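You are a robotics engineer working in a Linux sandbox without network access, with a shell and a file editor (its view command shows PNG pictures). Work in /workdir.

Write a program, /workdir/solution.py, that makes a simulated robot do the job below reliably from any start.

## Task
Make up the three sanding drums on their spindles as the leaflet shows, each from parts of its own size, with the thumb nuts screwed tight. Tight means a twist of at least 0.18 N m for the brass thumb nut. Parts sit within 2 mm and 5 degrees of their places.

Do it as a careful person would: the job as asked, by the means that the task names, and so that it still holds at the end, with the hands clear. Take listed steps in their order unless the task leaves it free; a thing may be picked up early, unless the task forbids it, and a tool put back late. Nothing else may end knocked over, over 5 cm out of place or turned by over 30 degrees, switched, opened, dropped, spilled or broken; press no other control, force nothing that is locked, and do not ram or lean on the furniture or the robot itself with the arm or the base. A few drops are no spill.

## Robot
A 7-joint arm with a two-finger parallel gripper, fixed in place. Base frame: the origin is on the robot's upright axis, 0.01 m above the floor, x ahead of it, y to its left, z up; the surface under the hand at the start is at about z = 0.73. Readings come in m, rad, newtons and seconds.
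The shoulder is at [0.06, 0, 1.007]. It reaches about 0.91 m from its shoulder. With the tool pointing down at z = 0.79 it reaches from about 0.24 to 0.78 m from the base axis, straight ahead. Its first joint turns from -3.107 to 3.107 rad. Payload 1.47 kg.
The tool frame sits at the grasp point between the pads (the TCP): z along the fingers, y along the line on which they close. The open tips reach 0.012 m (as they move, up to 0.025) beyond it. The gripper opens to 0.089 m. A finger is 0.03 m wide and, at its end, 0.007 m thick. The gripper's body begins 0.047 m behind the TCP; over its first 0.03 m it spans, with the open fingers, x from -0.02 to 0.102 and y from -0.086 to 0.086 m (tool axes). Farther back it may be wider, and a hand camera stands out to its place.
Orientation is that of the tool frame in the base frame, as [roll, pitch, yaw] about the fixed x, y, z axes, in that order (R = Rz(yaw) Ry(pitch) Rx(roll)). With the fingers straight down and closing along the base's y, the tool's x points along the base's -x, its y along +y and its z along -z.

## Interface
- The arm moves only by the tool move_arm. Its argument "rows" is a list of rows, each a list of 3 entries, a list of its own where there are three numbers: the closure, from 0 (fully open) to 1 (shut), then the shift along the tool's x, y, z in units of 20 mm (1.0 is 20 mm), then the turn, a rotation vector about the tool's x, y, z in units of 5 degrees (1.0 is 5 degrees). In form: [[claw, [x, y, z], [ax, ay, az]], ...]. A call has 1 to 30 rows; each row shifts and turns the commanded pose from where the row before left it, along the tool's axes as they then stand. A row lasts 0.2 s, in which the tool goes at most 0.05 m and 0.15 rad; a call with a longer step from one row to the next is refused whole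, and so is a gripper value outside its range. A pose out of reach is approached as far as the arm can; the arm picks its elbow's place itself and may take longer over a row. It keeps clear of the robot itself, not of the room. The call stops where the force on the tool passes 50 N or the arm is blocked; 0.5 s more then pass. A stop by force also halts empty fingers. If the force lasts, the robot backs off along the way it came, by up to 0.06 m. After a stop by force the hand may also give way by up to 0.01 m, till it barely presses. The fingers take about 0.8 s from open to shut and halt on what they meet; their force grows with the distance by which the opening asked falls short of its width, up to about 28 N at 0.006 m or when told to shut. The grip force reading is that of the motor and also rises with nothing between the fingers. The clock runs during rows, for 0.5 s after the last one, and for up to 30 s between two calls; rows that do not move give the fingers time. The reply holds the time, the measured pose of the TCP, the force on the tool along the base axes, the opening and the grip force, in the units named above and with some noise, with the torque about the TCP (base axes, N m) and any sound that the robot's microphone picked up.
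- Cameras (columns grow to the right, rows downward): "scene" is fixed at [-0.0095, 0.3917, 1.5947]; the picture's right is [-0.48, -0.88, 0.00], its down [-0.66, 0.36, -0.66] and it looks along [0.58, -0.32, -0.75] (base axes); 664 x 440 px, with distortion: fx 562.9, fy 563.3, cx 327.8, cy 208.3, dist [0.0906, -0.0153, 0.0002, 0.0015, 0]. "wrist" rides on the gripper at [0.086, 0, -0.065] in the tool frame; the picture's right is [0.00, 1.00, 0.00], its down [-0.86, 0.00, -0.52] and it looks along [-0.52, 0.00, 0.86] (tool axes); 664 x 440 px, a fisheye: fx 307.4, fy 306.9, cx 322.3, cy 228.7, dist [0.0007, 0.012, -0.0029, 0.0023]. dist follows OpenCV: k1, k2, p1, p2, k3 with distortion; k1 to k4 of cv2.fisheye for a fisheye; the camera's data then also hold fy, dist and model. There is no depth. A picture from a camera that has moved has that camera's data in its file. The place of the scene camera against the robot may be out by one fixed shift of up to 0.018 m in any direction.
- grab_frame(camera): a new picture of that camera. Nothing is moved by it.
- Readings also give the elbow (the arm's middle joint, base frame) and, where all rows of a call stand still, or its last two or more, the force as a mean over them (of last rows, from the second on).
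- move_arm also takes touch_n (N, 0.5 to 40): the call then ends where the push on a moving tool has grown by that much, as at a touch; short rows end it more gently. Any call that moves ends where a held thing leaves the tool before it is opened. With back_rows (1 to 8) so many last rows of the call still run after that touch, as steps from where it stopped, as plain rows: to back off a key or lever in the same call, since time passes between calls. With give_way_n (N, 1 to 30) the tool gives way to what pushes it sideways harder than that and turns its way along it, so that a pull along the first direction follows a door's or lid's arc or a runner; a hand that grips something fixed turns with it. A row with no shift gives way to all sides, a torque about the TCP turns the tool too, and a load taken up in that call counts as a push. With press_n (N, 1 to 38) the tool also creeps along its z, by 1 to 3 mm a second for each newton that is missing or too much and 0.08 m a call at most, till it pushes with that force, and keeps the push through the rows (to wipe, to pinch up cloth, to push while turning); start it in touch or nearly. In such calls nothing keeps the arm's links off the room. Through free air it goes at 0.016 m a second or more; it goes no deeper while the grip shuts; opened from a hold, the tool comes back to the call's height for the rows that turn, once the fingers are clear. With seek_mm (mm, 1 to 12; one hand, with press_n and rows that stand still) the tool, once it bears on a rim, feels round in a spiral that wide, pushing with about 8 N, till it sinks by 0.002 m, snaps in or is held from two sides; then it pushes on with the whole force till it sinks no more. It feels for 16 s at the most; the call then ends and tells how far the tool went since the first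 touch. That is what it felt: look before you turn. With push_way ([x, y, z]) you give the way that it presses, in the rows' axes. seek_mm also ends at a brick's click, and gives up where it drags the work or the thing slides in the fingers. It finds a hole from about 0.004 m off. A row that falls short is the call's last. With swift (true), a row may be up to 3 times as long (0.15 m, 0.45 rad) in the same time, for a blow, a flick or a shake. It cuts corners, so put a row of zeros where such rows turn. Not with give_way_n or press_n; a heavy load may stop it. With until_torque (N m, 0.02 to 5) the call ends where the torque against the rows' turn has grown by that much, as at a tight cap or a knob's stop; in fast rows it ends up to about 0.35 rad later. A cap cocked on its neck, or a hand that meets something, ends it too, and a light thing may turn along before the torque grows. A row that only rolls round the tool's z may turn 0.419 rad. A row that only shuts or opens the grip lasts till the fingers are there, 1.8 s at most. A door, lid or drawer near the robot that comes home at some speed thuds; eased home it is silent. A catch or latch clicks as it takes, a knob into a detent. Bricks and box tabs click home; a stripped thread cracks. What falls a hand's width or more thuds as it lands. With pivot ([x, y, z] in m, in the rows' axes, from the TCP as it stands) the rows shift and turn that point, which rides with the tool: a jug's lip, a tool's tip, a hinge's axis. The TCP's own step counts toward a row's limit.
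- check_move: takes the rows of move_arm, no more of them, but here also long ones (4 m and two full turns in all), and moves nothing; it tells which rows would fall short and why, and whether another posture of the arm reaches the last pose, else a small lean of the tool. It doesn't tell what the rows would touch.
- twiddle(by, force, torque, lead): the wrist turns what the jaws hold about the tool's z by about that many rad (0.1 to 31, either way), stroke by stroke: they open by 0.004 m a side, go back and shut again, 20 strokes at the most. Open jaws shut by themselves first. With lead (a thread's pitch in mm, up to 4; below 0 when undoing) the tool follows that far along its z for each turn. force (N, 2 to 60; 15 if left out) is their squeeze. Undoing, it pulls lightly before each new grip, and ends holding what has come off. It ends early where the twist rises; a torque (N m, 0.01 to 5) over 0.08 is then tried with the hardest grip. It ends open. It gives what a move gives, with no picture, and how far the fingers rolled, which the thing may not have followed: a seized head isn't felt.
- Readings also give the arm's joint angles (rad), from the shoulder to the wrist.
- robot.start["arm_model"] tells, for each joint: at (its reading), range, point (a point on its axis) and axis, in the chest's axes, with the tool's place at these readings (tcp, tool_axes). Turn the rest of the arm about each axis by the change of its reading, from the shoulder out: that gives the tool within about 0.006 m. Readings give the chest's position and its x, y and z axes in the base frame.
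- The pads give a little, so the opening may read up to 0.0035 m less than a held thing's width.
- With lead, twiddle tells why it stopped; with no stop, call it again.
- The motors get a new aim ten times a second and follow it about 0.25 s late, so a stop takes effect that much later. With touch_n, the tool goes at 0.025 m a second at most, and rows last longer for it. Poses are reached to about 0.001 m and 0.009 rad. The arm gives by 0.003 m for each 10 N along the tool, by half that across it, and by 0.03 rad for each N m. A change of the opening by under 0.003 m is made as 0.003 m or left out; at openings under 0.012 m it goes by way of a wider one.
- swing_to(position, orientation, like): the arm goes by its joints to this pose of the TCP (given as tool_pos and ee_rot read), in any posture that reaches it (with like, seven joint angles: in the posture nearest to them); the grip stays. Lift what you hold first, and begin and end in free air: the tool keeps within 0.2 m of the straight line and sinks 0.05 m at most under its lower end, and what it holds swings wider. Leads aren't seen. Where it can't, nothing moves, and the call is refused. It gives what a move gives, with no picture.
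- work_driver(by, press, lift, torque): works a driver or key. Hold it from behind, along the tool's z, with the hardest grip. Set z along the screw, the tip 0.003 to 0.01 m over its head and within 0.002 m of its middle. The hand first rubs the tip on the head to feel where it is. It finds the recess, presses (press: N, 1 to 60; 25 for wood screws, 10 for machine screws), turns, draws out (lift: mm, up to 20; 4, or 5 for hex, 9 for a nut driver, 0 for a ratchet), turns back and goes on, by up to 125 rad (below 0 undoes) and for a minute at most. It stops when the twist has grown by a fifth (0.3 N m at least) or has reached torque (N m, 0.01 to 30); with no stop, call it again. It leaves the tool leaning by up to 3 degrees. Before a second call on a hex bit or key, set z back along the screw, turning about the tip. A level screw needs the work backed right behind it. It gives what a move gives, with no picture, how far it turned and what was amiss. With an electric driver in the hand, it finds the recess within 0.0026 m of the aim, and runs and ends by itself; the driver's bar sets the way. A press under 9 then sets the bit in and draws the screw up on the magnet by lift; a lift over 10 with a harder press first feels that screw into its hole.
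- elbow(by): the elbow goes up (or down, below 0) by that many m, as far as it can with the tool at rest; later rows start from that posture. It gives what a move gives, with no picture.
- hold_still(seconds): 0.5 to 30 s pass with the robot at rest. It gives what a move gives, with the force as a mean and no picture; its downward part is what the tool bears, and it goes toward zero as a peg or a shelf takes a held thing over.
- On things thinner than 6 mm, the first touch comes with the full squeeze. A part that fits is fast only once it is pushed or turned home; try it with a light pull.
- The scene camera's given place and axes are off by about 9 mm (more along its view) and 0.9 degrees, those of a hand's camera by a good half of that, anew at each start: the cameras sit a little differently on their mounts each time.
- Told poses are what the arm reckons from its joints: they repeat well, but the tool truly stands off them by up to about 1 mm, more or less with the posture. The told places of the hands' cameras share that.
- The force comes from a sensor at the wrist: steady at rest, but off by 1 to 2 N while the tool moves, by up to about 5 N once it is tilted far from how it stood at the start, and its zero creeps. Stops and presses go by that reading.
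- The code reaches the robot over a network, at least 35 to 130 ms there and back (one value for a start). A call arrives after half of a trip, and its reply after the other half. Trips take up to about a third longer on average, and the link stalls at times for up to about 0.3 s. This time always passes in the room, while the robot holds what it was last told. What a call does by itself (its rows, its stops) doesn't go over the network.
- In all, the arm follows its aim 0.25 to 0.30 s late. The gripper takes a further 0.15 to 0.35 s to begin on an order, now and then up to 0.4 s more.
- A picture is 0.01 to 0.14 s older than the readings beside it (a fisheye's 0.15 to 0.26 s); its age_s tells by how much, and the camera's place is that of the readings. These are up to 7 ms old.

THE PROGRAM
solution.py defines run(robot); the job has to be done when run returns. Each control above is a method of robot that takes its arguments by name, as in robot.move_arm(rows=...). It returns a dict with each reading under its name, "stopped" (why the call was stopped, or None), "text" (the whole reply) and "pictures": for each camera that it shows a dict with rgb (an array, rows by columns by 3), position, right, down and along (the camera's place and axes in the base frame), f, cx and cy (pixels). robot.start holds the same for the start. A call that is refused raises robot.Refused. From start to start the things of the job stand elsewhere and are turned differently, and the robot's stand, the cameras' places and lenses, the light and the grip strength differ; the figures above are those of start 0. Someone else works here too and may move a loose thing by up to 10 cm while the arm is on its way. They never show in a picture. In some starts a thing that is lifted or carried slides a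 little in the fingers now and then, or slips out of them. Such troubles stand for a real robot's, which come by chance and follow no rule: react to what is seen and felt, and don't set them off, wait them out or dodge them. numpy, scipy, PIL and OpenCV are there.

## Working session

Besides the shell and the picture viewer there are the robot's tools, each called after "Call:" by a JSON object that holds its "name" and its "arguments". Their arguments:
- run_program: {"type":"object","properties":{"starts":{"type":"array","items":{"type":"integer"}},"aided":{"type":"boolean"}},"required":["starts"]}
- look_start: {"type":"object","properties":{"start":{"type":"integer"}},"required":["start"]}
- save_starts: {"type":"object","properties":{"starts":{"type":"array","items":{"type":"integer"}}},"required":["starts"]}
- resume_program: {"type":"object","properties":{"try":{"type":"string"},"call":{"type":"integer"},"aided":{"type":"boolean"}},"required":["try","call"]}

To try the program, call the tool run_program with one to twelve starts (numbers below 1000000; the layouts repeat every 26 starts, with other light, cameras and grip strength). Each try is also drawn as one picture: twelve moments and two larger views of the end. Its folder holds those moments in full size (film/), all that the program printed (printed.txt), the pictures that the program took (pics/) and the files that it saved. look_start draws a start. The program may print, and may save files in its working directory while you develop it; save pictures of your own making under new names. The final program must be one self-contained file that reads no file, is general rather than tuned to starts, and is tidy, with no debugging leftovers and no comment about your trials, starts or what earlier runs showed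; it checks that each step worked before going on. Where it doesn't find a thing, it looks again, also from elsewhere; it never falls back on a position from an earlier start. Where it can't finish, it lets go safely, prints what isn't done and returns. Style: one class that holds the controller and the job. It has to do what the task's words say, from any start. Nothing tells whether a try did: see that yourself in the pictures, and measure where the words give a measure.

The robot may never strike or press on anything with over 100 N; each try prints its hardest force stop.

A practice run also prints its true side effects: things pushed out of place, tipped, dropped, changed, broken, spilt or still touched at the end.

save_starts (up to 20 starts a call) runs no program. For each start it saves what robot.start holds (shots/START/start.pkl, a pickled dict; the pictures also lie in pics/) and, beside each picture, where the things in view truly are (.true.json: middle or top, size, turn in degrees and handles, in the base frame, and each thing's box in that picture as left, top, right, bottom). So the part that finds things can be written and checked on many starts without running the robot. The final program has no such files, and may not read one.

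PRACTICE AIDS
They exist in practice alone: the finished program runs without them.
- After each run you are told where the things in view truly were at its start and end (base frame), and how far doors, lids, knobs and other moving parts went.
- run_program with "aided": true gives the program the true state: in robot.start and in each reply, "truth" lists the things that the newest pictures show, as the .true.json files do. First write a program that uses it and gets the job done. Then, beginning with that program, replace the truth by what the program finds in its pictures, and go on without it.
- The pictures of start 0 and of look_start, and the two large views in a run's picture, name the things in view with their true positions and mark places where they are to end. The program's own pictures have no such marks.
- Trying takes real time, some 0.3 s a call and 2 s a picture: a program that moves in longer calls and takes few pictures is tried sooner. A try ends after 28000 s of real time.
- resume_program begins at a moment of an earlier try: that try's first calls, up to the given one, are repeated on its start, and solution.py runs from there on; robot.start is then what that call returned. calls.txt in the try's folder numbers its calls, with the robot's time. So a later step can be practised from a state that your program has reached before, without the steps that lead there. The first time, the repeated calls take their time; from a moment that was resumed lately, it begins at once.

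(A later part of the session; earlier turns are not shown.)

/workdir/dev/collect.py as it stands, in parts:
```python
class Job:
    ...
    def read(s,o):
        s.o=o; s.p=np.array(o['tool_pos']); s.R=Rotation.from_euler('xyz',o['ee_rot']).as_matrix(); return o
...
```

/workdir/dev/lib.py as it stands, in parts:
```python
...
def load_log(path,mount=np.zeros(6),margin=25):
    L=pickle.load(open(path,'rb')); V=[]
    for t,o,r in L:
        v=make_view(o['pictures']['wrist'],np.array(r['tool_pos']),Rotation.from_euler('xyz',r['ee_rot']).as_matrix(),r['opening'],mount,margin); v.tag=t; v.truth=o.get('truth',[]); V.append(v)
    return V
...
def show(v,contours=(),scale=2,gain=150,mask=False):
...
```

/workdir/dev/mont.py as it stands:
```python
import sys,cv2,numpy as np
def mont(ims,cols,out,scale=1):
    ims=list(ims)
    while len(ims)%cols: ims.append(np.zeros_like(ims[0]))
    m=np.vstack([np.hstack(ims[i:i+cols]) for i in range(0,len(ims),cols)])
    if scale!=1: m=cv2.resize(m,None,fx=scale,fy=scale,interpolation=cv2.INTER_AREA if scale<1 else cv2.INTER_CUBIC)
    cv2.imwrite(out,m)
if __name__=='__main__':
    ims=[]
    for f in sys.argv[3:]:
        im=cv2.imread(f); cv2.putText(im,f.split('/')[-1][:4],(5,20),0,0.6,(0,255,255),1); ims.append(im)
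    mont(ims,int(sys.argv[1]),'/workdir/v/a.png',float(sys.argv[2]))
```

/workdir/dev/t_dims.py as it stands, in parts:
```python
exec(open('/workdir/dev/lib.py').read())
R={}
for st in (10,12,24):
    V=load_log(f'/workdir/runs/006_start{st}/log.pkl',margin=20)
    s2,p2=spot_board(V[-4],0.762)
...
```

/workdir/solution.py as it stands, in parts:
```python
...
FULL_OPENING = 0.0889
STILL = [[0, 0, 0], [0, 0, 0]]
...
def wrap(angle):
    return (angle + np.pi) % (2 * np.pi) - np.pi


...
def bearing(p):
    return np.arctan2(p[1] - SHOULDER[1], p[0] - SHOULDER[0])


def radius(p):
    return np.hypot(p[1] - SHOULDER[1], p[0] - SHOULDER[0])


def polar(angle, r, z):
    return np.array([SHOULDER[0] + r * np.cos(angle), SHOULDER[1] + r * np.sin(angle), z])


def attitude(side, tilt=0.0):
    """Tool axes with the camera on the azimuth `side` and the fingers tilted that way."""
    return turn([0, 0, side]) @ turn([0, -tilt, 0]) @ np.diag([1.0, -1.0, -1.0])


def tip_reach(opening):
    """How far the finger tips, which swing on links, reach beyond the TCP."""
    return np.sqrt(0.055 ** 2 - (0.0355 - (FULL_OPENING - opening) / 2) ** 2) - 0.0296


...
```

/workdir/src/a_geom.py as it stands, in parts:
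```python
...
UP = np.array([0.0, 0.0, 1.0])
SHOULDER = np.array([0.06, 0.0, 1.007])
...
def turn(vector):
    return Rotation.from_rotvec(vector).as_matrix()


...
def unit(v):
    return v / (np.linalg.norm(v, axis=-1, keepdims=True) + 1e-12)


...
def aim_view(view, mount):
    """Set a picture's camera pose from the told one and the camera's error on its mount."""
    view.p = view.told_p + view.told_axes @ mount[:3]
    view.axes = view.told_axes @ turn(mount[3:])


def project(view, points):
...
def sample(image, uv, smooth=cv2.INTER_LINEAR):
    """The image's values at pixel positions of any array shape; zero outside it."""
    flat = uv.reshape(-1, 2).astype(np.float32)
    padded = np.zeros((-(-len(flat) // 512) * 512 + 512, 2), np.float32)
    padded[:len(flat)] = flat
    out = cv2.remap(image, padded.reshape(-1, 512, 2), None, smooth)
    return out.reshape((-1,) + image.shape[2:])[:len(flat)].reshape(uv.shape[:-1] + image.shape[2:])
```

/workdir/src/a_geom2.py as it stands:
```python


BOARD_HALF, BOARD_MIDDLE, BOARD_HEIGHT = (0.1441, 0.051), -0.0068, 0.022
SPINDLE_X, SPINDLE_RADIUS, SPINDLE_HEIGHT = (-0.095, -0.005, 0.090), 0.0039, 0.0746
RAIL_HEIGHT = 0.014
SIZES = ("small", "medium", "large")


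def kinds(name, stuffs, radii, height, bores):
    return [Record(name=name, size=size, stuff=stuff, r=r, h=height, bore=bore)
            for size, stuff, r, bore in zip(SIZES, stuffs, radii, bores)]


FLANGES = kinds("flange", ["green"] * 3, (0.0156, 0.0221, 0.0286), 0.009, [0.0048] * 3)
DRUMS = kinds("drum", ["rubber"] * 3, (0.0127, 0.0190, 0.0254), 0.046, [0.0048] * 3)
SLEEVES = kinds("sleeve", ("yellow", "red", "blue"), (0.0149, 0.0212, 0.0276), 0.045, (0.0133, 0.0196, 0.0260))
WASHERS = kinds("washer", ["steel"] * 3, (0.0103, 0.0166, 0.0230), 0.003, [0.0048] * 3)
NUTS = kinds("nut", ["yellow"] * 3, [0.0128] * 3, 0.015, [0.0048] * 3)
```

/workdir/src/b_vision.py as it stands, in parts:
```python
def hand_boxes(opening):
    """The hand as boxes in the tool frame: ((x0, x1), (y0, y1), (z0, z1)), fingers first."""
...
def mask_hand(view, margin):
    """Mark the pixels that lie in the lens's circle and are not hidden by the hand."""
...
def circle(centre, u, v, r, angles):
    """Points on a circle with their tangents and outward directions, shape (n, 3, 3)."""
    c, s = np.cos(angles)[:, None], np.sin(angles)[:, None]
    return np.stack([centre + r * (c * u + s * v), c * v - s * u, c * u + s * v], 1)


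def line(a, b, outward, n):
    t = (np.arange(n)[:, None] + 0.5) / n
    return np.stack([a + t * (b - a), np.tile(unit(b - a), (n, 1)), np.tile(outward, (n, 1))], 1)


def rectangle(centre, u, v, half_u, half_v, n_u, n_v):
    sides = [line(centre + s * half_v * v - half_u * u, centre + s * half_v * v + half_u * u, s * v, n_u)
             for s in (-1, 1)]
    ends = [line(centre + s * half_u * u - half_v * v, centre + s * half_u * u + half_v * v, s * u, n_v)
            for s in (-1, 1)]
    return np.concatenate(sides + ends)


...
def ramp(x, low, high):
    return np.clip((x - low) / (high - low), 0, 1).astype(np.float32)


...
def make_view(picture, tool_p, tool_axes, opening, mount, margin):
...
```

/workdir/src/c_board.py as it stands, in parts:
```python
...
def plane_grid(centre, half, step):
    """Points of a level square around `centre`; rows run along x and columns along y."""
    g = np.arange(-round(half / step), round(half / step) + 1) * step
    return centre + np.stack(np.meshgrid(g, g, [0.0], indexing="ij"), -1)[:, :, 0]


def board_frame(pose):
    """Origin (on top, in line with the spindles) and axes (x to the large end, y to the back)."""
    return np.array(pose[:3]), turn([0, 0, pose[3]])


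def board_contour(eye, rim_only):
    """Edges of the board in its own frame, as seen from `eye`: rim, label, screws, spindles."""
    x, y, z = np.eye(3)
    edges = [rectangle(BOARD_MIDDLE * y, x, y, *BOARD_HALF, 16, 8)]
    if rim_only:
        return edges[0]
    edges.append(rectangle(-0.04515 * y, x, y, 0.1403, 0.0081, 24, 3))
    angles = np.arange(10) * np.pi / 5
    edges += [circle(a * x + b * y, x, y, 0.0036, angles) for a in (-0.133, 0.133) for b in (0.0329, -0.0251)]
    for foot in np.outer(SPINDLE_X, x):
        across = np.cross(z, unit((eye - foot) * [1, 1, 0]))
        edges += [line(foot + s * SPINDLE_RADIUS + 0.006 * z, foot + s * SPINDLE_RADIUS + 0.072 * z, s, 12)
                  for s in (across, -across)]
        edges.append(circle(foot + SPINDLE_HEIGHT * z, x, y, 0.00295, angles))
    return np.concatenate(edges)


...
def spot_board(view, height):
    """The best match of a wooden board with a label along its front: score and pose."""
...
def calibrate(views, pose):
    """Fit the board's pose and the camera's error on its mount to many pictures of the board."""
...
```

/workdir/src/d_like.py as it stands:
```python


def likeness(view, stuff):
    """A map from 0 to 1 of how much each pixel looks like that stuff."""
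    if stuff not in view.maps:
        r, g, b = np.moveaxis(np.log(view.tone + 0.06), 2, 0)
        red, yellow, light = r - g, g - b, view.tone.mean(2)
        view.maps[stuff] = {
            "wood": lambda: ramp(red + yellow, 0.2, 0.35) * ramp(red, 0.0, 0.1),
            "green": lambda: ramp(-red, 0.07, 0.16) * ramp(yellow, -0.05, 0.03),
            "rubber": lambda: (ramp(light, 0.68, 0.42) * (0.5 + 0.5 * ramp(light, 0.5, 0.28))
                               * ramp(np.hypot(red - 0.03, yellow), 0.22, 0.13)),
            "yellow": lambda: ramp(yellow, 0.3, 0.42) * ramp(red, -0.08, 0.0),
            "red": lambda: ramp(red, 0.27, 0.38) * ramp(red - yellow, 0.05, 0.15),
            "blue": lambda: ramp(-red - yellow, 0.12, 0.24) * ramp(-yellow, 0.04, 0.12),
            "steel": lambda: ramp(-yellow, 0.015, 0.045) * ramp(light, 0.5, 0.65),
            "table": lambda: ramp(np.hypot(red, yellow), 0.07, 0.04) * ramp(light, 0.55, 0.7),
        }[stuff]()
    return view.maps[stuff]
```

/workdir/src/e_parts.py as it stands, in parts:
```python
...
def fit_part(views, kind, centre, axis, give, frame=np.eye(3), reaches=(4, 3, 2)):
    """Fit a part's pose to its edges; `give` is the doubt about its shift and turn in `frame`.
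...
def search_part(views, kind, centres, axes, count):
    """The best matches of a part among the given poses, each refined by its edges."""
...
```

```bash
cd /workdir; cat > src/f_scene.py <<'EOF'


def seen_as(views, stuff, points):
    """How much points look like that stuff, as a mean over the pictures that show them."""
    total = count = 0
    for view in views:
        uv = project(view, points)
        weight = sample(view.clear, uv, cv2.INTER_NEAREST) * unit(view.p - points)[..., 2] ** 6
        total, count = total + weight * sample(likeness(view, stuff), uv), count + weight
    return total / (count + 1e-4)


def best_pose(score, pose, spans):
    """Search ever finer grids of level poses (x, y, z, yaw) round `pose` for the best score."""
    for shrink, n in ((1, 11), (0.25, 7), (0.08, 7)):
        steps = np.linspace(-shrink, shrink, n)
        grid = np.stack(np.meshgrid(steps, steps, [0], steps), -1).reshape(-1, 4) * spans
        grid[:, :3] = grid[:, :3] @ turn([0, 0, pose[3]]).T
        poses = pose + grid
        axes = Rotation.from_rotvec(poses[:, 3:] * UP).as_matrix()
        scores = score(lambda local: poses[:, None, :3] + local @ axes.transpose(0, 2, 1))
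        pose = poses[scores.argmax()]
    return pose, scores.max()


def find_leaflet(views, guess):
    """The pose of the middle of the leaflet's lower edge, from the outline of its white face."""
    x = np.eye(3)[0]
    outline = np.concatenate([line(-LEAFLET_HALF * x, LEAFLET_HALF * x, -LEAFLET_SLOPE, 16)] + [
        line(s * LEAFLET_HALF, s * LEAFLET_HALF + 0.12 * LEAFLET_SLOPE, s, 6) for s in (x, -x)])
    inside, outside = (np.concatenate([outline[:, 0] + s * d * outline[:, 2] for d in (0.003, 0.012)])
                       for s in (-1, 1))
    return best_pose(lambda at: (seen_as(views, "paper", at(inside)) - seen_as(views, "paper", at(outside))).mean(1),
                     guess, np.array([0.08, 0.07, 0, 0.25]))


def find_rail(views, guess):
    """The pose of the wooden rail on which the washers lie."""
    outline = rectangle(RAIL_FOOT * UP, *np.eye(3)[:2], *RAIL_HALF, 16, 3)
    inside, outside = (np.concatenate([outline[:, 0] + s * d * outline[:, 2] for d in (0.0015, 0.005)])
                       for s in (-1, 1))
    return best_pose(lambda at: (seen_as(views, "wood", at(inside)) - seen_as(views, "wood", at(outside))).mean(1),
                     guess, np.array([0.04, 0.025, 0, 0.15]))


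def spread(low, high, step):
    return np.linspace(low, high, int(np.ceil((high - low) / step)) + 1)


def block_points(pose, xs, ys, zs):
    origin, axes = board_frame(pose)
    return origin + np.stack(np.meshgrid(xs, ys, zs), -1).reshape(-1, 3) @ axes.T


def cylinder_points(centre, axis, r, h):
    u = unit(np.cross(axis, np.eye(3)[np.abs(axis).argmin()]))
    angles = spread(0, 2 * np.pi, 0.004 / r)
    return np.concatenate([circle(centre + z * axis, u, np.cross(axis, u), r, angles)[:, 0]
                           for z in spread(-h / 2, h / 2, 0.012)])


def leaflet_points(pose):
    """Points on the leaflet's face and on the side edges of the prop behind it."""
    origin, axes = board_frame(pose)
    top = LEAFLET_LENGTH * LEAFLET_SLOPE
    face = [t * top + [x, 0, 0] for t in np.linspace(0, 1, 31) for x in spread(-LEAFLET_HALF, LEAFLET_HALF, 0.012)]
    prop = [t * top + [s * LEAFLET_HALF, w * (1 - t) * LEAFLET_DEPTH, 0]
            for t in np.linspace(0, 1, 21) for w in np.linspace(0, 1, 15) for s in (-1, 1)]
    return origin + np.array(face + prop) @ axes.T


def wrist_point(p, axes):
    """Where the forearm ends when the arm reaches for this tool pose."""
    flange = p - 0.247 * axes[:, 2]
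    back = SHOULDER - flange
    return flange + 0.076 * unit(back - (back @ axes[:, 2]) * axes[:, 2])


def stretch(p, axes):
    return np.linalg.norm(wrist_point(p, axes) - SHOULDER)


def clearance(points, p, axes, opening):
    """The least gap between points and the hand or forearm; the body counts as 4 mm bigger."""
    local = (points - p) @ axes
    local = local[(np.abs(local[:, :2]).max(1) < 0.14) & (local[:, 2] < 0.06)]
    boxes = hand_boxes(opening)
    beyond = np.abs(local[:, None] - boxes.mean(2)) - np.ptp(boxes, axis=2) / 2
    gaps = np.linalg.norm(np.maximum(beyond, 0), axis=2) + np.minimum(beyond.max(2), 0)
    gaps[:, 10:] -= 0.004
    wrist = wrist_point(p, axes)
    forearm = wrist + np.outer([0, 0.06, 0.12], unit(SHOULDER - wrist))
    return min(gaps.min(initial=0.03), np.linalg.norm(points[:, None] - forearm, axis=2).min(initial=1) - 0.06)
EOF
cat >> src/a_geom2.py <<'EOF'
RAIL_HALF, RAIL_FOOT, RIDGE_HALF = (0.095, 0.015), 0.004, 0.005
LEAFLET_HALF, LEAFLET_LENGTH, LEAFLET_DEPTH = 0.21, 0.297, 0.193
LEAFLET_SLOPE = np.array([0.0, 0.45, 0.893])
EOF
python3 - <<'EOF'
s=open('/workdir/src/d_like.py').read()
s=s.replace('''            "table":''','''            "paper": lambda: ramp(light, 1.05, 1.25) * ramp(np.hypot(red, yellow), 0.16, 0.1),
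            "table":''')
open('/workdir/src/d_like.py','w').write(s)
exec(open('/workdir/dev/lib.py').read())
import time
ims=[]
for st in (10,12,24):
    V=load_log(f'/workdir/runs/006_start{st}/log.pkl',margin=20)
    s2,p2=spot_board(V[-4],0.762)
    pose,m,ag=calibrate(V,p2); z0=pose[2]-0.022; o,A=board_frame(pose)
    for v in V: aim_view(v,m); mask_hand(v,1)
    t=time.time()
    L,s=find_leaflet(V,np.r_[o+A@[0,0.19,-0.022],pose[3]]); Rl,s2=find_rail(V,np.r_[o+A@[0,0.1,-0.022],pose[3]])
    T=[t_ for t_ in V[4].truth if 'leaf' in t_['name']][0]; lo,lA=board_frame(L)
    print(s,(lo-o)@A,np.degrees(L[3]),T['yaw'],(np.array(T['centre'])-lo)@lA,s2,(Rl[:3]-o)@A,np.degrees(Rl[3]-pose[3]),time.time()-t)
    P=[leaflet_points(L)[::3,None],block_points(Rl,spread(-.095,.095,.01),[-.015,.015],[.004])[:,None],block_points(Rl,spread(-.095,.095,.01),[-.005,.005],[.014])[:,None]]
    if st==10: ims+=[show(V[6],P,1.5),show(V[-2],P,1.5)]
    if st==12:
        ims+=[show(V[2],P,1.5)]
        G=plane_grid(np.zeros(3),0.6,0.003)@A.T+o-0.022*UP
        ims.append(cv2.resize(cv2.cvtColor((seen_as(V,'table',G).T[::-1][67:334]*255).astype(np.uint8),cv2.COLOR_GRAY2BGR),(996,660)))
mont(ims,2,'/workdir/v/a.png')
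EOF
```

```text
0.8810859674915655 [ 0.0275  0.1898 -0.022 ] -80.99029769281728 -81.0 [-0.0004  0.0946  0.1324] 0.362213663358774 [ 0.0047  0.1001 -0.022 ] -0.7734930234266152 0.8620145320892334
0.8681618991179739 [ 0.0159  0.1683 -0.022 ] -102.73889302302325 -103.0 [-0.0004  0.0958  0.1321] 0.3565566504676288 [-0.0389  0.1    -0.022 ] 0.487014125861197 0.7722859382629395
0.8955961167784979 [-0.0139  0.1881 -0.022 ] -141.39508580928057 -141.0 [0.0002 0.0936 0.1321] 0.40905743834510827 [-0.0069  0.1    -0.022 ] 0.2291831180523295 0.7769715785980225
```

View /workdir/v/a.png

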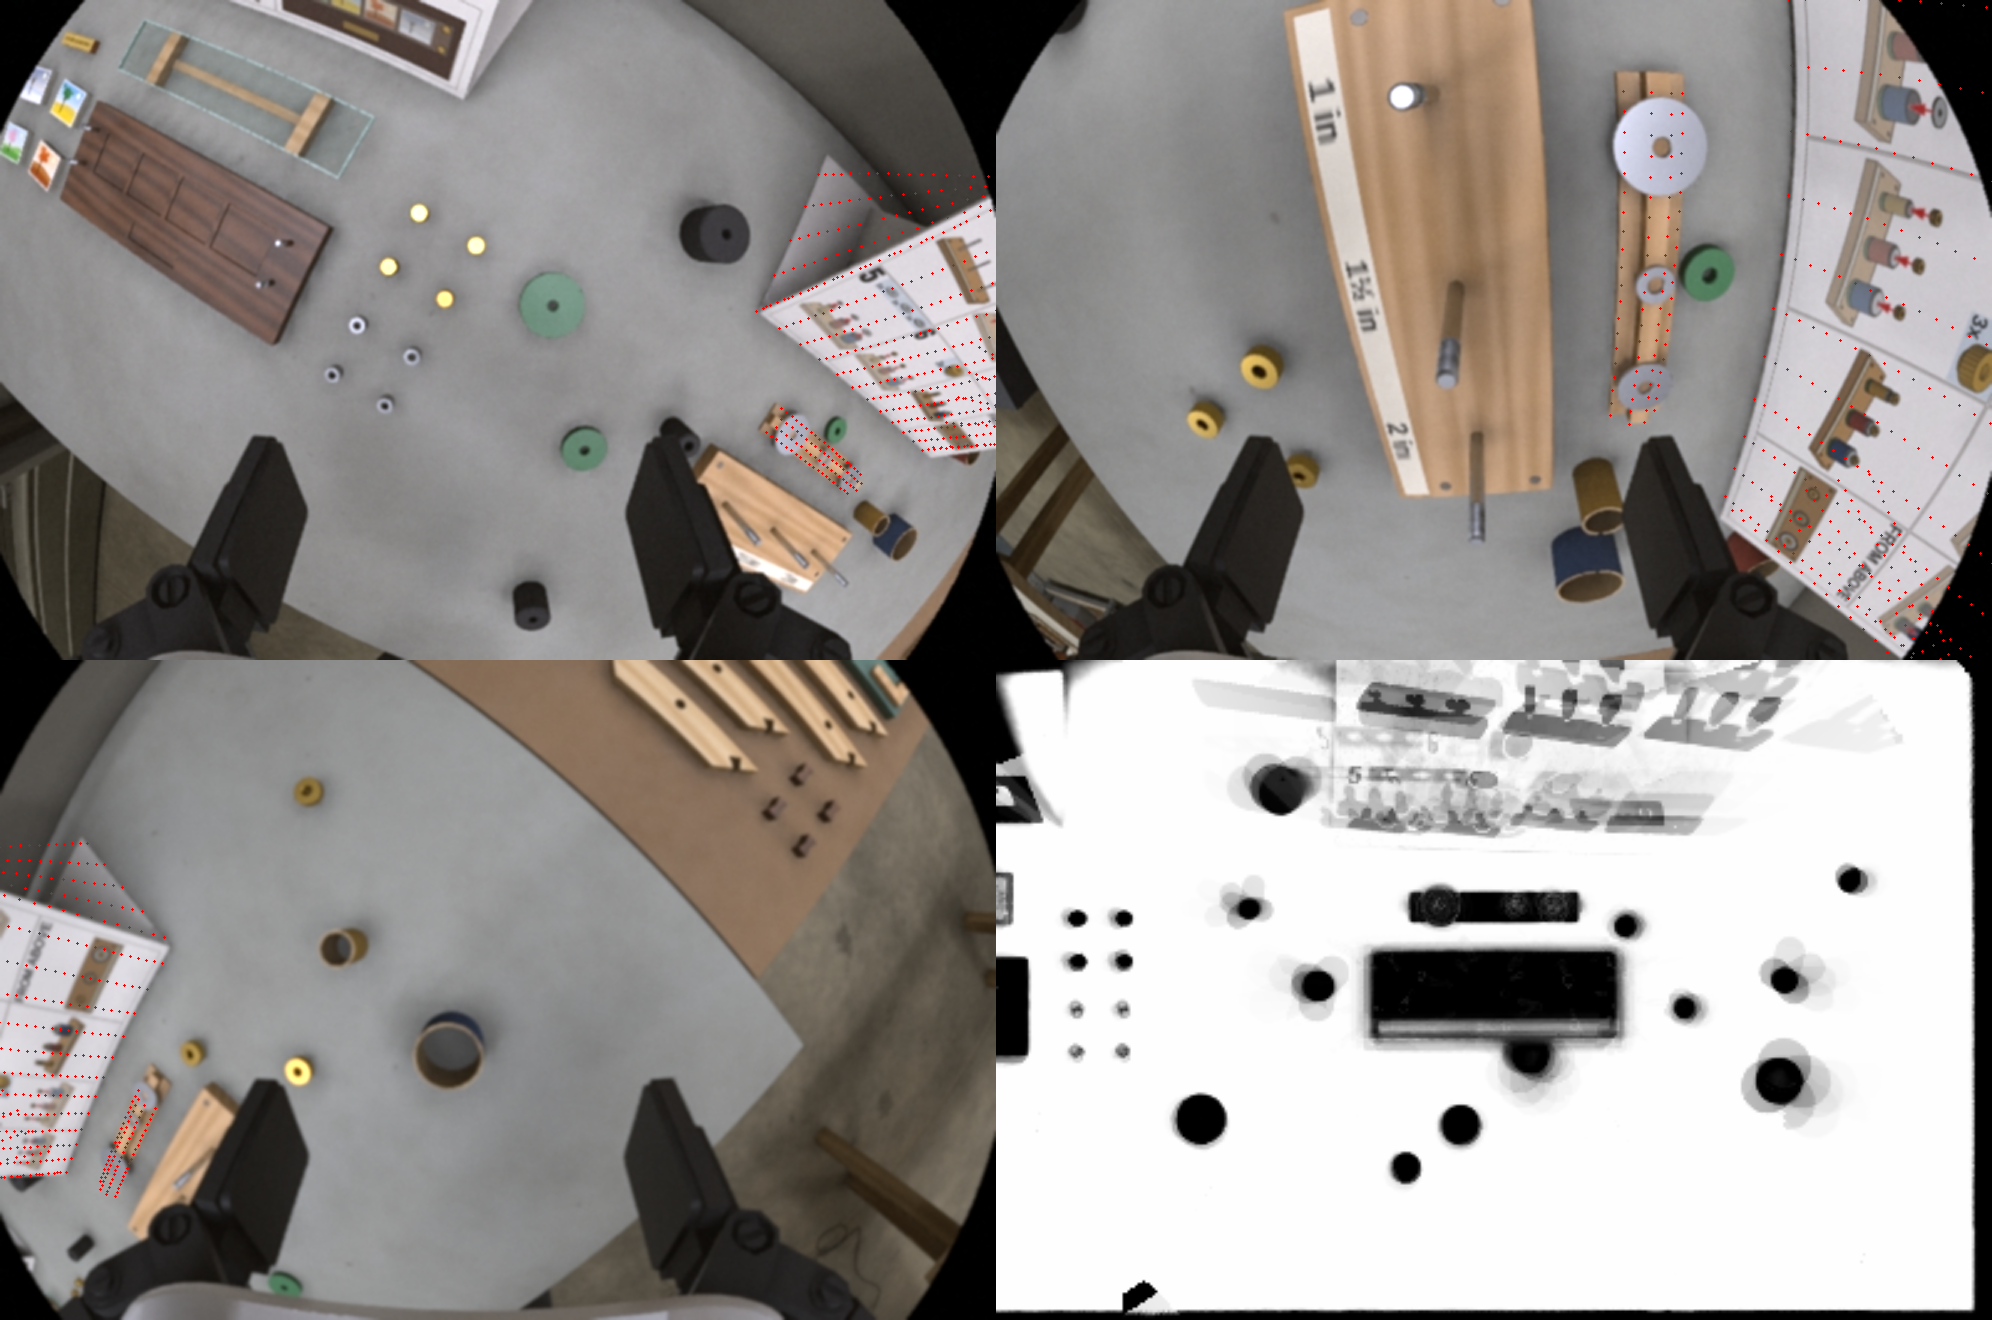

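```bash
cd /workdir; cat > dev/ed.py <<'EOF'
def sub(f,a,b):
    f='/workdir/src/'+f; s=open(f).read(); assert s.count(a)==1,(f,a,s.count(a)); open(f,'w').write(s.replace(a,b))
def between(f,a,b,new):
    f='/workdir/src/'+f; s=open(f).read(); assert s.count(a)==1,(f,a,s.count(a)); i=s.index(a); j=s.index(b,i+1) if b else len(s); open(f,'w').write(s[:i]+new+s[j:])
EOF
python3 - <<'EOF'
exec(open('/workdir/dev/ed.py').read())
sub('f_scene.py','''(seen_as(views, "wood", at(inside)) - seen_as(views, "wood", at(outside))).mean(1),
                     guess, np.array([0.04, 0.025, 0, 0.15]))''','''-(seen_as(views, "table", at(inside)) + seen_as(views, "wood", at(outside))).mean(1),
                     guess, np.array([0.04, 0.02, 0, 0.12]))''')
sub('f_scene.py','*RAIL_HALF, 16, 3)','*RAIL_HALF, 16, 5)')
sub('a_geom2.py','(0.1441, 0.051)','(0.1439, 0.0507)')
sub('a_geom2.py','0.0039, 0.0746','0.004, 0.0746')
sub('c_board.py','0.1403, 0.0081','0.1403, 0.008')
sub('c_board.py','0.0036','0.0038')
EOF
cat > src/g_job.py <<'EOF'


class DrumJob:
    """The controller of the arm and the job that it does."""

    def __init__(self, robot):
        self.robot = robot
        self.claw = 0.0
        self.mount = np.zeros(6)
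        self.lens = None
        self.parts = []
        self.held = None
        self.read(robot.start)

    # Moving

    def read(self, reply):
        self.p = np.array(reply["tool_pos"], float)
        self.axes = Rotation.from_euler("xyz", reply["ee_rot"]).as_matrix()
        self.opening = reply["opening"]
        self.force = np.array(reply["force"], float)
        return reply

    def follow(self, poses, **options):
        """Move through the poses; tells whether the arm got to the last one without a stop."""
        rows, p, axes = [], self.p, self.axes
        for next_p, next_axes in poses:
            swivel = Rotation.from_matrix(axes.T @ next_axes).as_rotvec(degrees=True)
            rows.append([self.claw, (axes.T @ (next_p - p) / 0.02).tolist(), (swivel / 5).tolist()])
            p, axes = next_p, next_axes
        rows += [[self.claw] + STILL] * 2
        for k in range(0, len(rows), 30):
            if self.read(self.robot.move_arm(rows=rows[k:k + 30], **options))["stopped"]:
                return False
        return True

    def slide(self, p, axes=None, step=0.02, **options):
        """Move in a straight line."""
        swivel = np.zeros(3) if axes is None else Rotation.from_matrix(axes @ self.axes.T).as_rotvec()
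        n = max(round(np.linalg.norm(p - self.p) / step), int(np.linalg.norm(swivel) / 0.12) + 1)
        return self.follow([(self.p + (p - self.p) * t, turn(swivel * t) @ self.axes)
                            for t in np.arange(1, n + 1) / n], **options)

    def travel(self, p, axes):
        self.follow(arc((self.p, self.axes), (p, axes)))

    def grip(self, opening):
        self.claw = float(np.clip(1 - opening / FULL_OPENING, 0, 1))
        self.read(self.robot.move_arm(rows=[[self.claw] + STILL] * 2))

    def look(self):
        self.read(self.robot.hold_still(seconds=0.5))
        picture = self.robot.grab_frame(camera="wrist")["pictures"]["wrist"]
        view = make_view(picture, self.p, self.axes, self.opening, self.mount, 20)
        if self.lens:
            self.correct(view)
        return view

    def correct(self, view):
        """Give a picture the calibrated camera pose and the tool pose that goes with it."""
        view.tool_axes = view.told_axes @ self.lens.axes.T
        view.tool_p = view.told_p - view.tool_axes @ self.lens.p
        aim_view(view, self.mount)
        mask_hand(view, 1)

    # Finding things

    def look_from(self, angle, r, z=1.05):
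        self.travel(polar(angle, r, z), attitude(angle, 0.35))
        return self.look()

    def find_board(self):
        angle = bearing(self.p)
        self.read(self.robot.swing_to(
            position=polar(angle, 0.45, 1.12).tolist(),
            orientation=Rotation.from_matrix(attitude(angle, 0.35)).as_euler("xyz").tolist(),
            like=[float(angle), -0.3, 0.0, 2.0, 0.0, 1.0, 0.0]))
        for angle in (-0.15, -0.85, 0.55, -1.5, 1.2):
            score, pose = spot_board(self.look_from(angle, 0.5, 1.12), 0.762)
            if score > 0.55 and radius(pose) < 0.72:
                view = self.look_from(bearing(pose), radius(pose))
                score, pose = spot_board(view, 0.762)
                if score > 0.65:
                    return view, pose
        raise RuntimeError("the board with the spindles was not found")

    def survey(self, middle):
        return [self.look_from(middle + angle, r) for angle, r in (
            (-0.25, 0.42), (-0.75, 0.42), (-0.62, 0.66), (-0.32, 0.66), (0.0, 0.64),
            (0.32, 0.66), (0.62, 0.66), (0.75, 0.42), (0.25, 0.42))]

    def map_bench(self):
        view, pose = self.find_board()
        views = [view] + self.survey(bearing(pose))
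        for side in (-2.6, -1.6, -0.8, 0.0, 0.8, 1.6, 2.6):
            self.travel(pose[:3] + 0.135 * UP, attitude(bearing(pose) + side))
            views.append(self.look())
        self.board, self.mount, agreement = calibrate(views, pose)
        self.lens = Record(
            p=np.mean([(v.told_p - v.tool_p) @ v.tool_axes for v in views], 0),
            axes=Rotation.from_matrix([v.tool_axes.T @ v.told_axes for v in views]).mean().as_matrix())
        for view in views:
            self.correct(view)
        origin, axes = board_frame(self.board)
        self.table = origin[2] - BOARD_HEIGHT
        grid = block_points(self.board, spread(-0.56, 0.56, 0.004), spread(-0.38, 0.36, 0.004), [0])
        for kind in FLANGES + DRUMS + SLEEVES + WASHERS + NUTS[:1]:
            grid[:, 2] = self.table + kind.h / 2 + (RAIL_HEIGHT if kind.name == "washer" else 0)
            self.parts += search_part(views, kind, grid, UP[None], 5)[:3 if kind.name == "nut" else 1]
        print(self.board, self.mount, agreement, self.lens)


def arc(start, end):
    """Poses from one to another that swing round the shoulder and keep the wrist in its range."""
    a, b = (np.array([bearing(p), radius(p), p[2], wrap(np.arctan2(axes[0, 1], -axes[1, 1]) - bearing(p)),
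                      np.arctan2(axes[2, 0], -axes[2, 2])]) for p, axes in (start, end))
    d = b - a
    length = np.linalg.norm([d[0] * max(a[1], b[1]), d[1], d[2]])
    n = int(max(length / 0.028, np.hypot(d[0] + d[3], d[4]) / 0.085)) + 1
    return [(polar(*q[:3]), attitude(q[0] + q[3], q[4]))
            for q in a + d * (0.5 - 0.5 * np.cos(np.pi * np.arange(1, n + 1) / n))[:, None]]
EOF
cat > dev/exp1.py <<'EOF'

np.set_printoptions(precision=4,suppress=True,linewidth=200)
def run(robot):
    import pickle
    j=DrumJob(robot); j.map_bench(); o,A=board_frame(j.board); LOG=[]
    def look(tag,m):
        v=j.look(); LOG.append((tag,m.kind,m.centre.copy(),{k:x for k,x in vars(v).items() if k not in('tone','light','maps','clear')})); return v
    work=attitude(j.board[3]+np.pi/2+np.pi/4)
    for i,m in enumerate(j.parts[:13]):
        k=m.kind; w=2*k.r
        side=bearing(m.centre) if k.name!='washer' else j.board[3]+np.pi
        R=attitude(side)
        depth={'flange':0.007,'drum':0.026,'sleeve':0.026,'washer':0.004,'nut':0.010}[k.name]
        g=lambda: m.centre+(k.h/2-depth+tip_reach(w))*UP
        j.grip(w+0.016)
        j.travel(np.r_[m.centre[:2],j.table+0.15],R)
        j.slide(g()+(depth+0.015)*UP,R)
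        v=look('near',m); c,_,e=fit_part([v],k,m.centre,UP,np.array([0.003,0.003,0,0,0,0])); print(k.size,k.name,'near',(c-m.centre)*1000,e); m.centre=c
        j.slide(g()+0.004*UP,R,step=0.005,touch_n=5); ok=j.slide(g(),R,touch_n=5); print(' at',ok,(j.p-g())*1000)
        if k.name=='sleeve':
            j.grip(w-0.001); print(' grip',j.opening,robot.hold_still(seconds=0.5)['gripper_force'])
            j.grip(w-0.004)
        else: j.grip(w-0.008)
        print(' grip',w,j.opening,robot.hold_still(seconds=0.5)['gripper_force'],j.force)
        v=look('shut',m); hold=(m.centre-v.tool_p)@v.tool_axes; hold[1]=0
        zc=o[2]+SPINDLE_HEIGHT+k.h/2+hold[2]
        j.slide(np.r_[j.p[:2],zc+0.025])
        foot=o+A[:,0]*SPINDLE_X[i%3]
        top=foot+(SPINDLE_HEIGHT+k.h/2)*UP-work@hold
        j.travel(top+0.025*UP,work); j.slide(top+0.014*UP,work); j.slide(top+0.010*UP,work)
        v=look('over',m)
        c,a,e=fit_part([v],k,v.tool_p+v.tool_axes@hold,UP,np.array([0.002,0.001,0.002,0.005,0.05,0]),v.tool_axes)
        print(' hold',hold*1000,((c-v.tool_p)@v.tool_axes-hold)*1000,a@v.tool_axes,e,j.opening)
        j.slide(top+0.006*UP,work); j.slide(top+0.003*UP,work); print(' aim',(j.p-top)*1000)
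        seat={'flange':0,'drum':0.009,'sleeve':0.009,'washer':0.055,'nut':0.058}[k.name]
        end=top+(seat-SPINDLE_HEIGHT)*UP
        ok=j.slide(end-0.002*UP,work,step=0.0022,touch_n=4); print(' down',ok,(j.p-end)*1000,j.force)
        look('down',m)
        if k.name=='nut': break
        if j.p[2]-end[2]>0.003:
            r=j.read(robot.move_arm(rows=[[j.claw]+STILL]*10,press_n=8,seek_mm=3)); print(r['text'].split('elbow')[1])
            ok=j.slide(np.r_[j.p[:2],end[2]-0.002],work,step=0.0022,touch_n=6); print(' down',ok,(j.p-end)*1000,j.force)
        j.grip(w+0.012); j.slide(np.r_[j.p[:2],j.table+0.135]); look('after',m)
    pickle.dump((j.board,j.mount,LOG),open('log.pkl','wb'))
EOF
cat src/*.py dev/exp1.py > solution.py
```

```text
(no output)
```

Call:
{"name": "run_program", "arguments": {"starts": [11]}}

```text
start 11: the program ran to its end; ended at 612 s after 409 calls; force stops 0; side effects: sd nut2 is still touched; picture: runs/007_start11/film.png
truly, at the start (base frame, m): small flange middle [0.635, 0.326, 0.748], turned -102.0 degrees; small rubber drum middle [0.424, 0.099, 0.766], turned 43.0 degrees; small sanding sleeve middle [0.687, -0.156, 0.766], turned -78.0 degrees; small washer middle [0.709, 0.103, 0.759], turned -88.0 degrees; medium flange middle [0.401, 0.417, 0.748], turned 31.0 degrees; medium rubber drum middle [0.558, 0.4, 0.766], turned -11.0 degrees; medium sanding sleeve middle [0.621, -0.096, 0.766], turned -136.0 degrees; medium washer middle [0.714, 0.038, 0.759], turned -81.0 degrees; large flange middle [0.504, 0.008, 0.748], turned 70.0 degrees; large rubber drum middle [0.466, 0.285, 0.766], turned 142.0 degrees; large sanding sleeve middle [0.512, -0.27, 0.766], turned 81.0 degrees; large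 washer middle [0.704, 0.18, 0.759], turned -86.0 degrees; brass thumb nut middle [0.463, -0.156, 0.751], turned 108.0 degrees; brass thumb nut middle [0.706, -0.083, 0.751], turned 50.0 degrees; brass thumb nut middle [0.723, -0.019, 0.751], turned -173.0 degrees
truly, at the end (base frame, m): small flange middle [0.603, 0.203, 0.77], turned -89.0 degrees; small rubber drum middle [0.603, 0.204, 0.797], turned 76.0 degrees; small sanding sleeve middle [0.604, 0.205, 0.797], turned -15.0 degrees; small washer middle [0.603, 0.204, 0.822], turned -132.0 degrees; medium flange middle [0.609, 0.114, 0.77], turned 27.0 degrees; medium rubber drum middle [0.609, 0.114, 0.797], turned -9.0 degrees; medium sanding sleeve middle [0.609, 0.114, 0.797], turned -77.0 degrees; medium washer middle [0.609, 0.114, 0.822], turned -130.0 degrees; large flange middle [0.614, 0.019, 0.77], turned 120.0 degrees; large rubber drum middle [0.615, 0.019, 0.797], turned 155.0 degrees; large sanding sleeve middle [0.615, 0.019, 0.797], turned 161.0 degrees; large washer middle [0.614, 0.019, 0.822], turned -132.0 degrees; brass thumb nut middle [0.706, -0.083, 0.751], turned 50.0 degrees; brass thumb nut middle [0.603, 0.204, 0.838], turned -120.0 degrees; sanding drum leaflet middle [0.897, 0.127, 0.876], turned -86.0 degrees; steel spacer middle [0.558, 0.552, 0.75], turned -86.0 degrees
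85] [-0.0018 -0.0056 -1.    ] 0.6363636363636364 0.0493
 aim [0.3207 0.4929 3.1578]
 down False [ 0.2207 -0.0071 -0.2422] [0.2 0.8 0.3]
small sleeve near [-0.211   0.3907  0.    ] 0.7019230769230769
 at True [ 0.0368 -0.5138  0.3115]
 grip 0.0296 1.7
 grip 0.0298 0.0292 8.7 [-0.1  0.4  0.3]
 hold [-0.3019  0.     22.4423] [ 1.6688  0.2243 -2.2804] [ 0.0223  0.0026 -0.9997] 0.7333333333333333 0.0292
 aim [0.0151 0.1666 3.1464]
 down True [ 0.3151  0.5666 -0.4536] [-0.4  0.3  2.8]
medium sleeve near [-0.147   0.3469  0.    ] 0.7788461538461539
 at True [-0.854   0.0454  0.0703]
 grip 0.0422 0.7
 grip 0.0424 0.0411 6.0 [-0.1  0.8  0.4]
 hold [ 0.1468  0.     20.825 ] [ 0.9447  0.307  -1.5877] [ 0.012   0.0004 -0.9999] 0.9193548387096774 0.0411
 aim [ 0.4849 -0.0789  3.1637]
 down True [ 0.5849 -0.4789 -0.2363] [-0.8  0.   2.7]
large sleeve near [-0.2073 -0.0978  0.    ] 0.8365384615384616
 at True [ 0.2534 -0.1775 -0.0528]
 grip 0.0547 1.2
 grip 0.0552 0.0541 7.4 [0.  0.7 0.4]
 hold [-0.1915  0.     18.7823] [ 0.2505 -0.0841 -0.8028] [ 0.0023  0.0009 -1.    ] 0.746268656716418 0.0541
 aim [ 0.2166 -0.8254  2.9064]
 down False [ 0.5166 -0.6254 -0.3936] [0.  1.3 0.4]
small washer near [0.1313 0.1262 0.    ] 0.6363636363636364
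 at True [ 0.0251 -0.135   0.6053]
 grip 0.0206 0.0204 20.5 [ 0.1  1.2 -0.2]
 hold [ 0.2476  0.     23.5743] [ 1.1397  0.1878 -1.1032] [ 0.0069  0.0021 -1.    ] 0.9069767441860465 0.0204
 aim [0.2782 0.1792 3.1144]
 down True [0.0782 0.0792 0.1144] [-0.4  0.3  2.5]
medium washer near [-0.344   0.4869  0.    ] 0.6515151515151515
 at True [ 0.9963 -0.3018  0.1233]
 grip 0.0332 0.0333 20.9 [0.  1.  0.2]
 hold [ 0.0714  0.     22.3462] [ 1.6337  0.1215 -1.245 ] [-0.0157 -0.0018 -0.9999] 0.9130434782608695 0.0333
 aim [-0.1648 -0.2355  3.4425]
 down False [0.8352 0.7645 0.1425] [-0.3  0.8  1.3]
large washer near [0.0563 0.5302 0.    ] 0.6666666666666666
 at True [-0.1367  0.4834 -0.1864]
 grip 0.046 0.0445 16.6 [-0.3  1.   0.1]
 hold [-0.47    0.     21.2294] [ 0.1714  0.1636 -0.6348] [-0.0004  0.0015 -1.    ] 0.8936170212765957 0.0445
 aim [ 0.3326 -0.7344  2.8594]
 down False [ 0.1326 -0.3344  0.3594] [0.  0.7 0.9]
small nut near [ 0.2278 -0.1961 -0.    ] 0.5543478260869565
 at True [-0.7823  0.2333 -0.2763]
 grip 0.0256 0.0252 16.7 [-0.3  1.1  0.2]
 hold [ 0.7128  0.     22.8485] [-1.0645 -0.1079  0.7778] [ 0.0008  0.0028 -1.    ] 0.5161290322580645 0.0252
 aim [ 0.1855 -0.5717  3.0402]
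 down False [-0.1145 -0.0717  7.4402] [-0.4  0.9  0.5]
```

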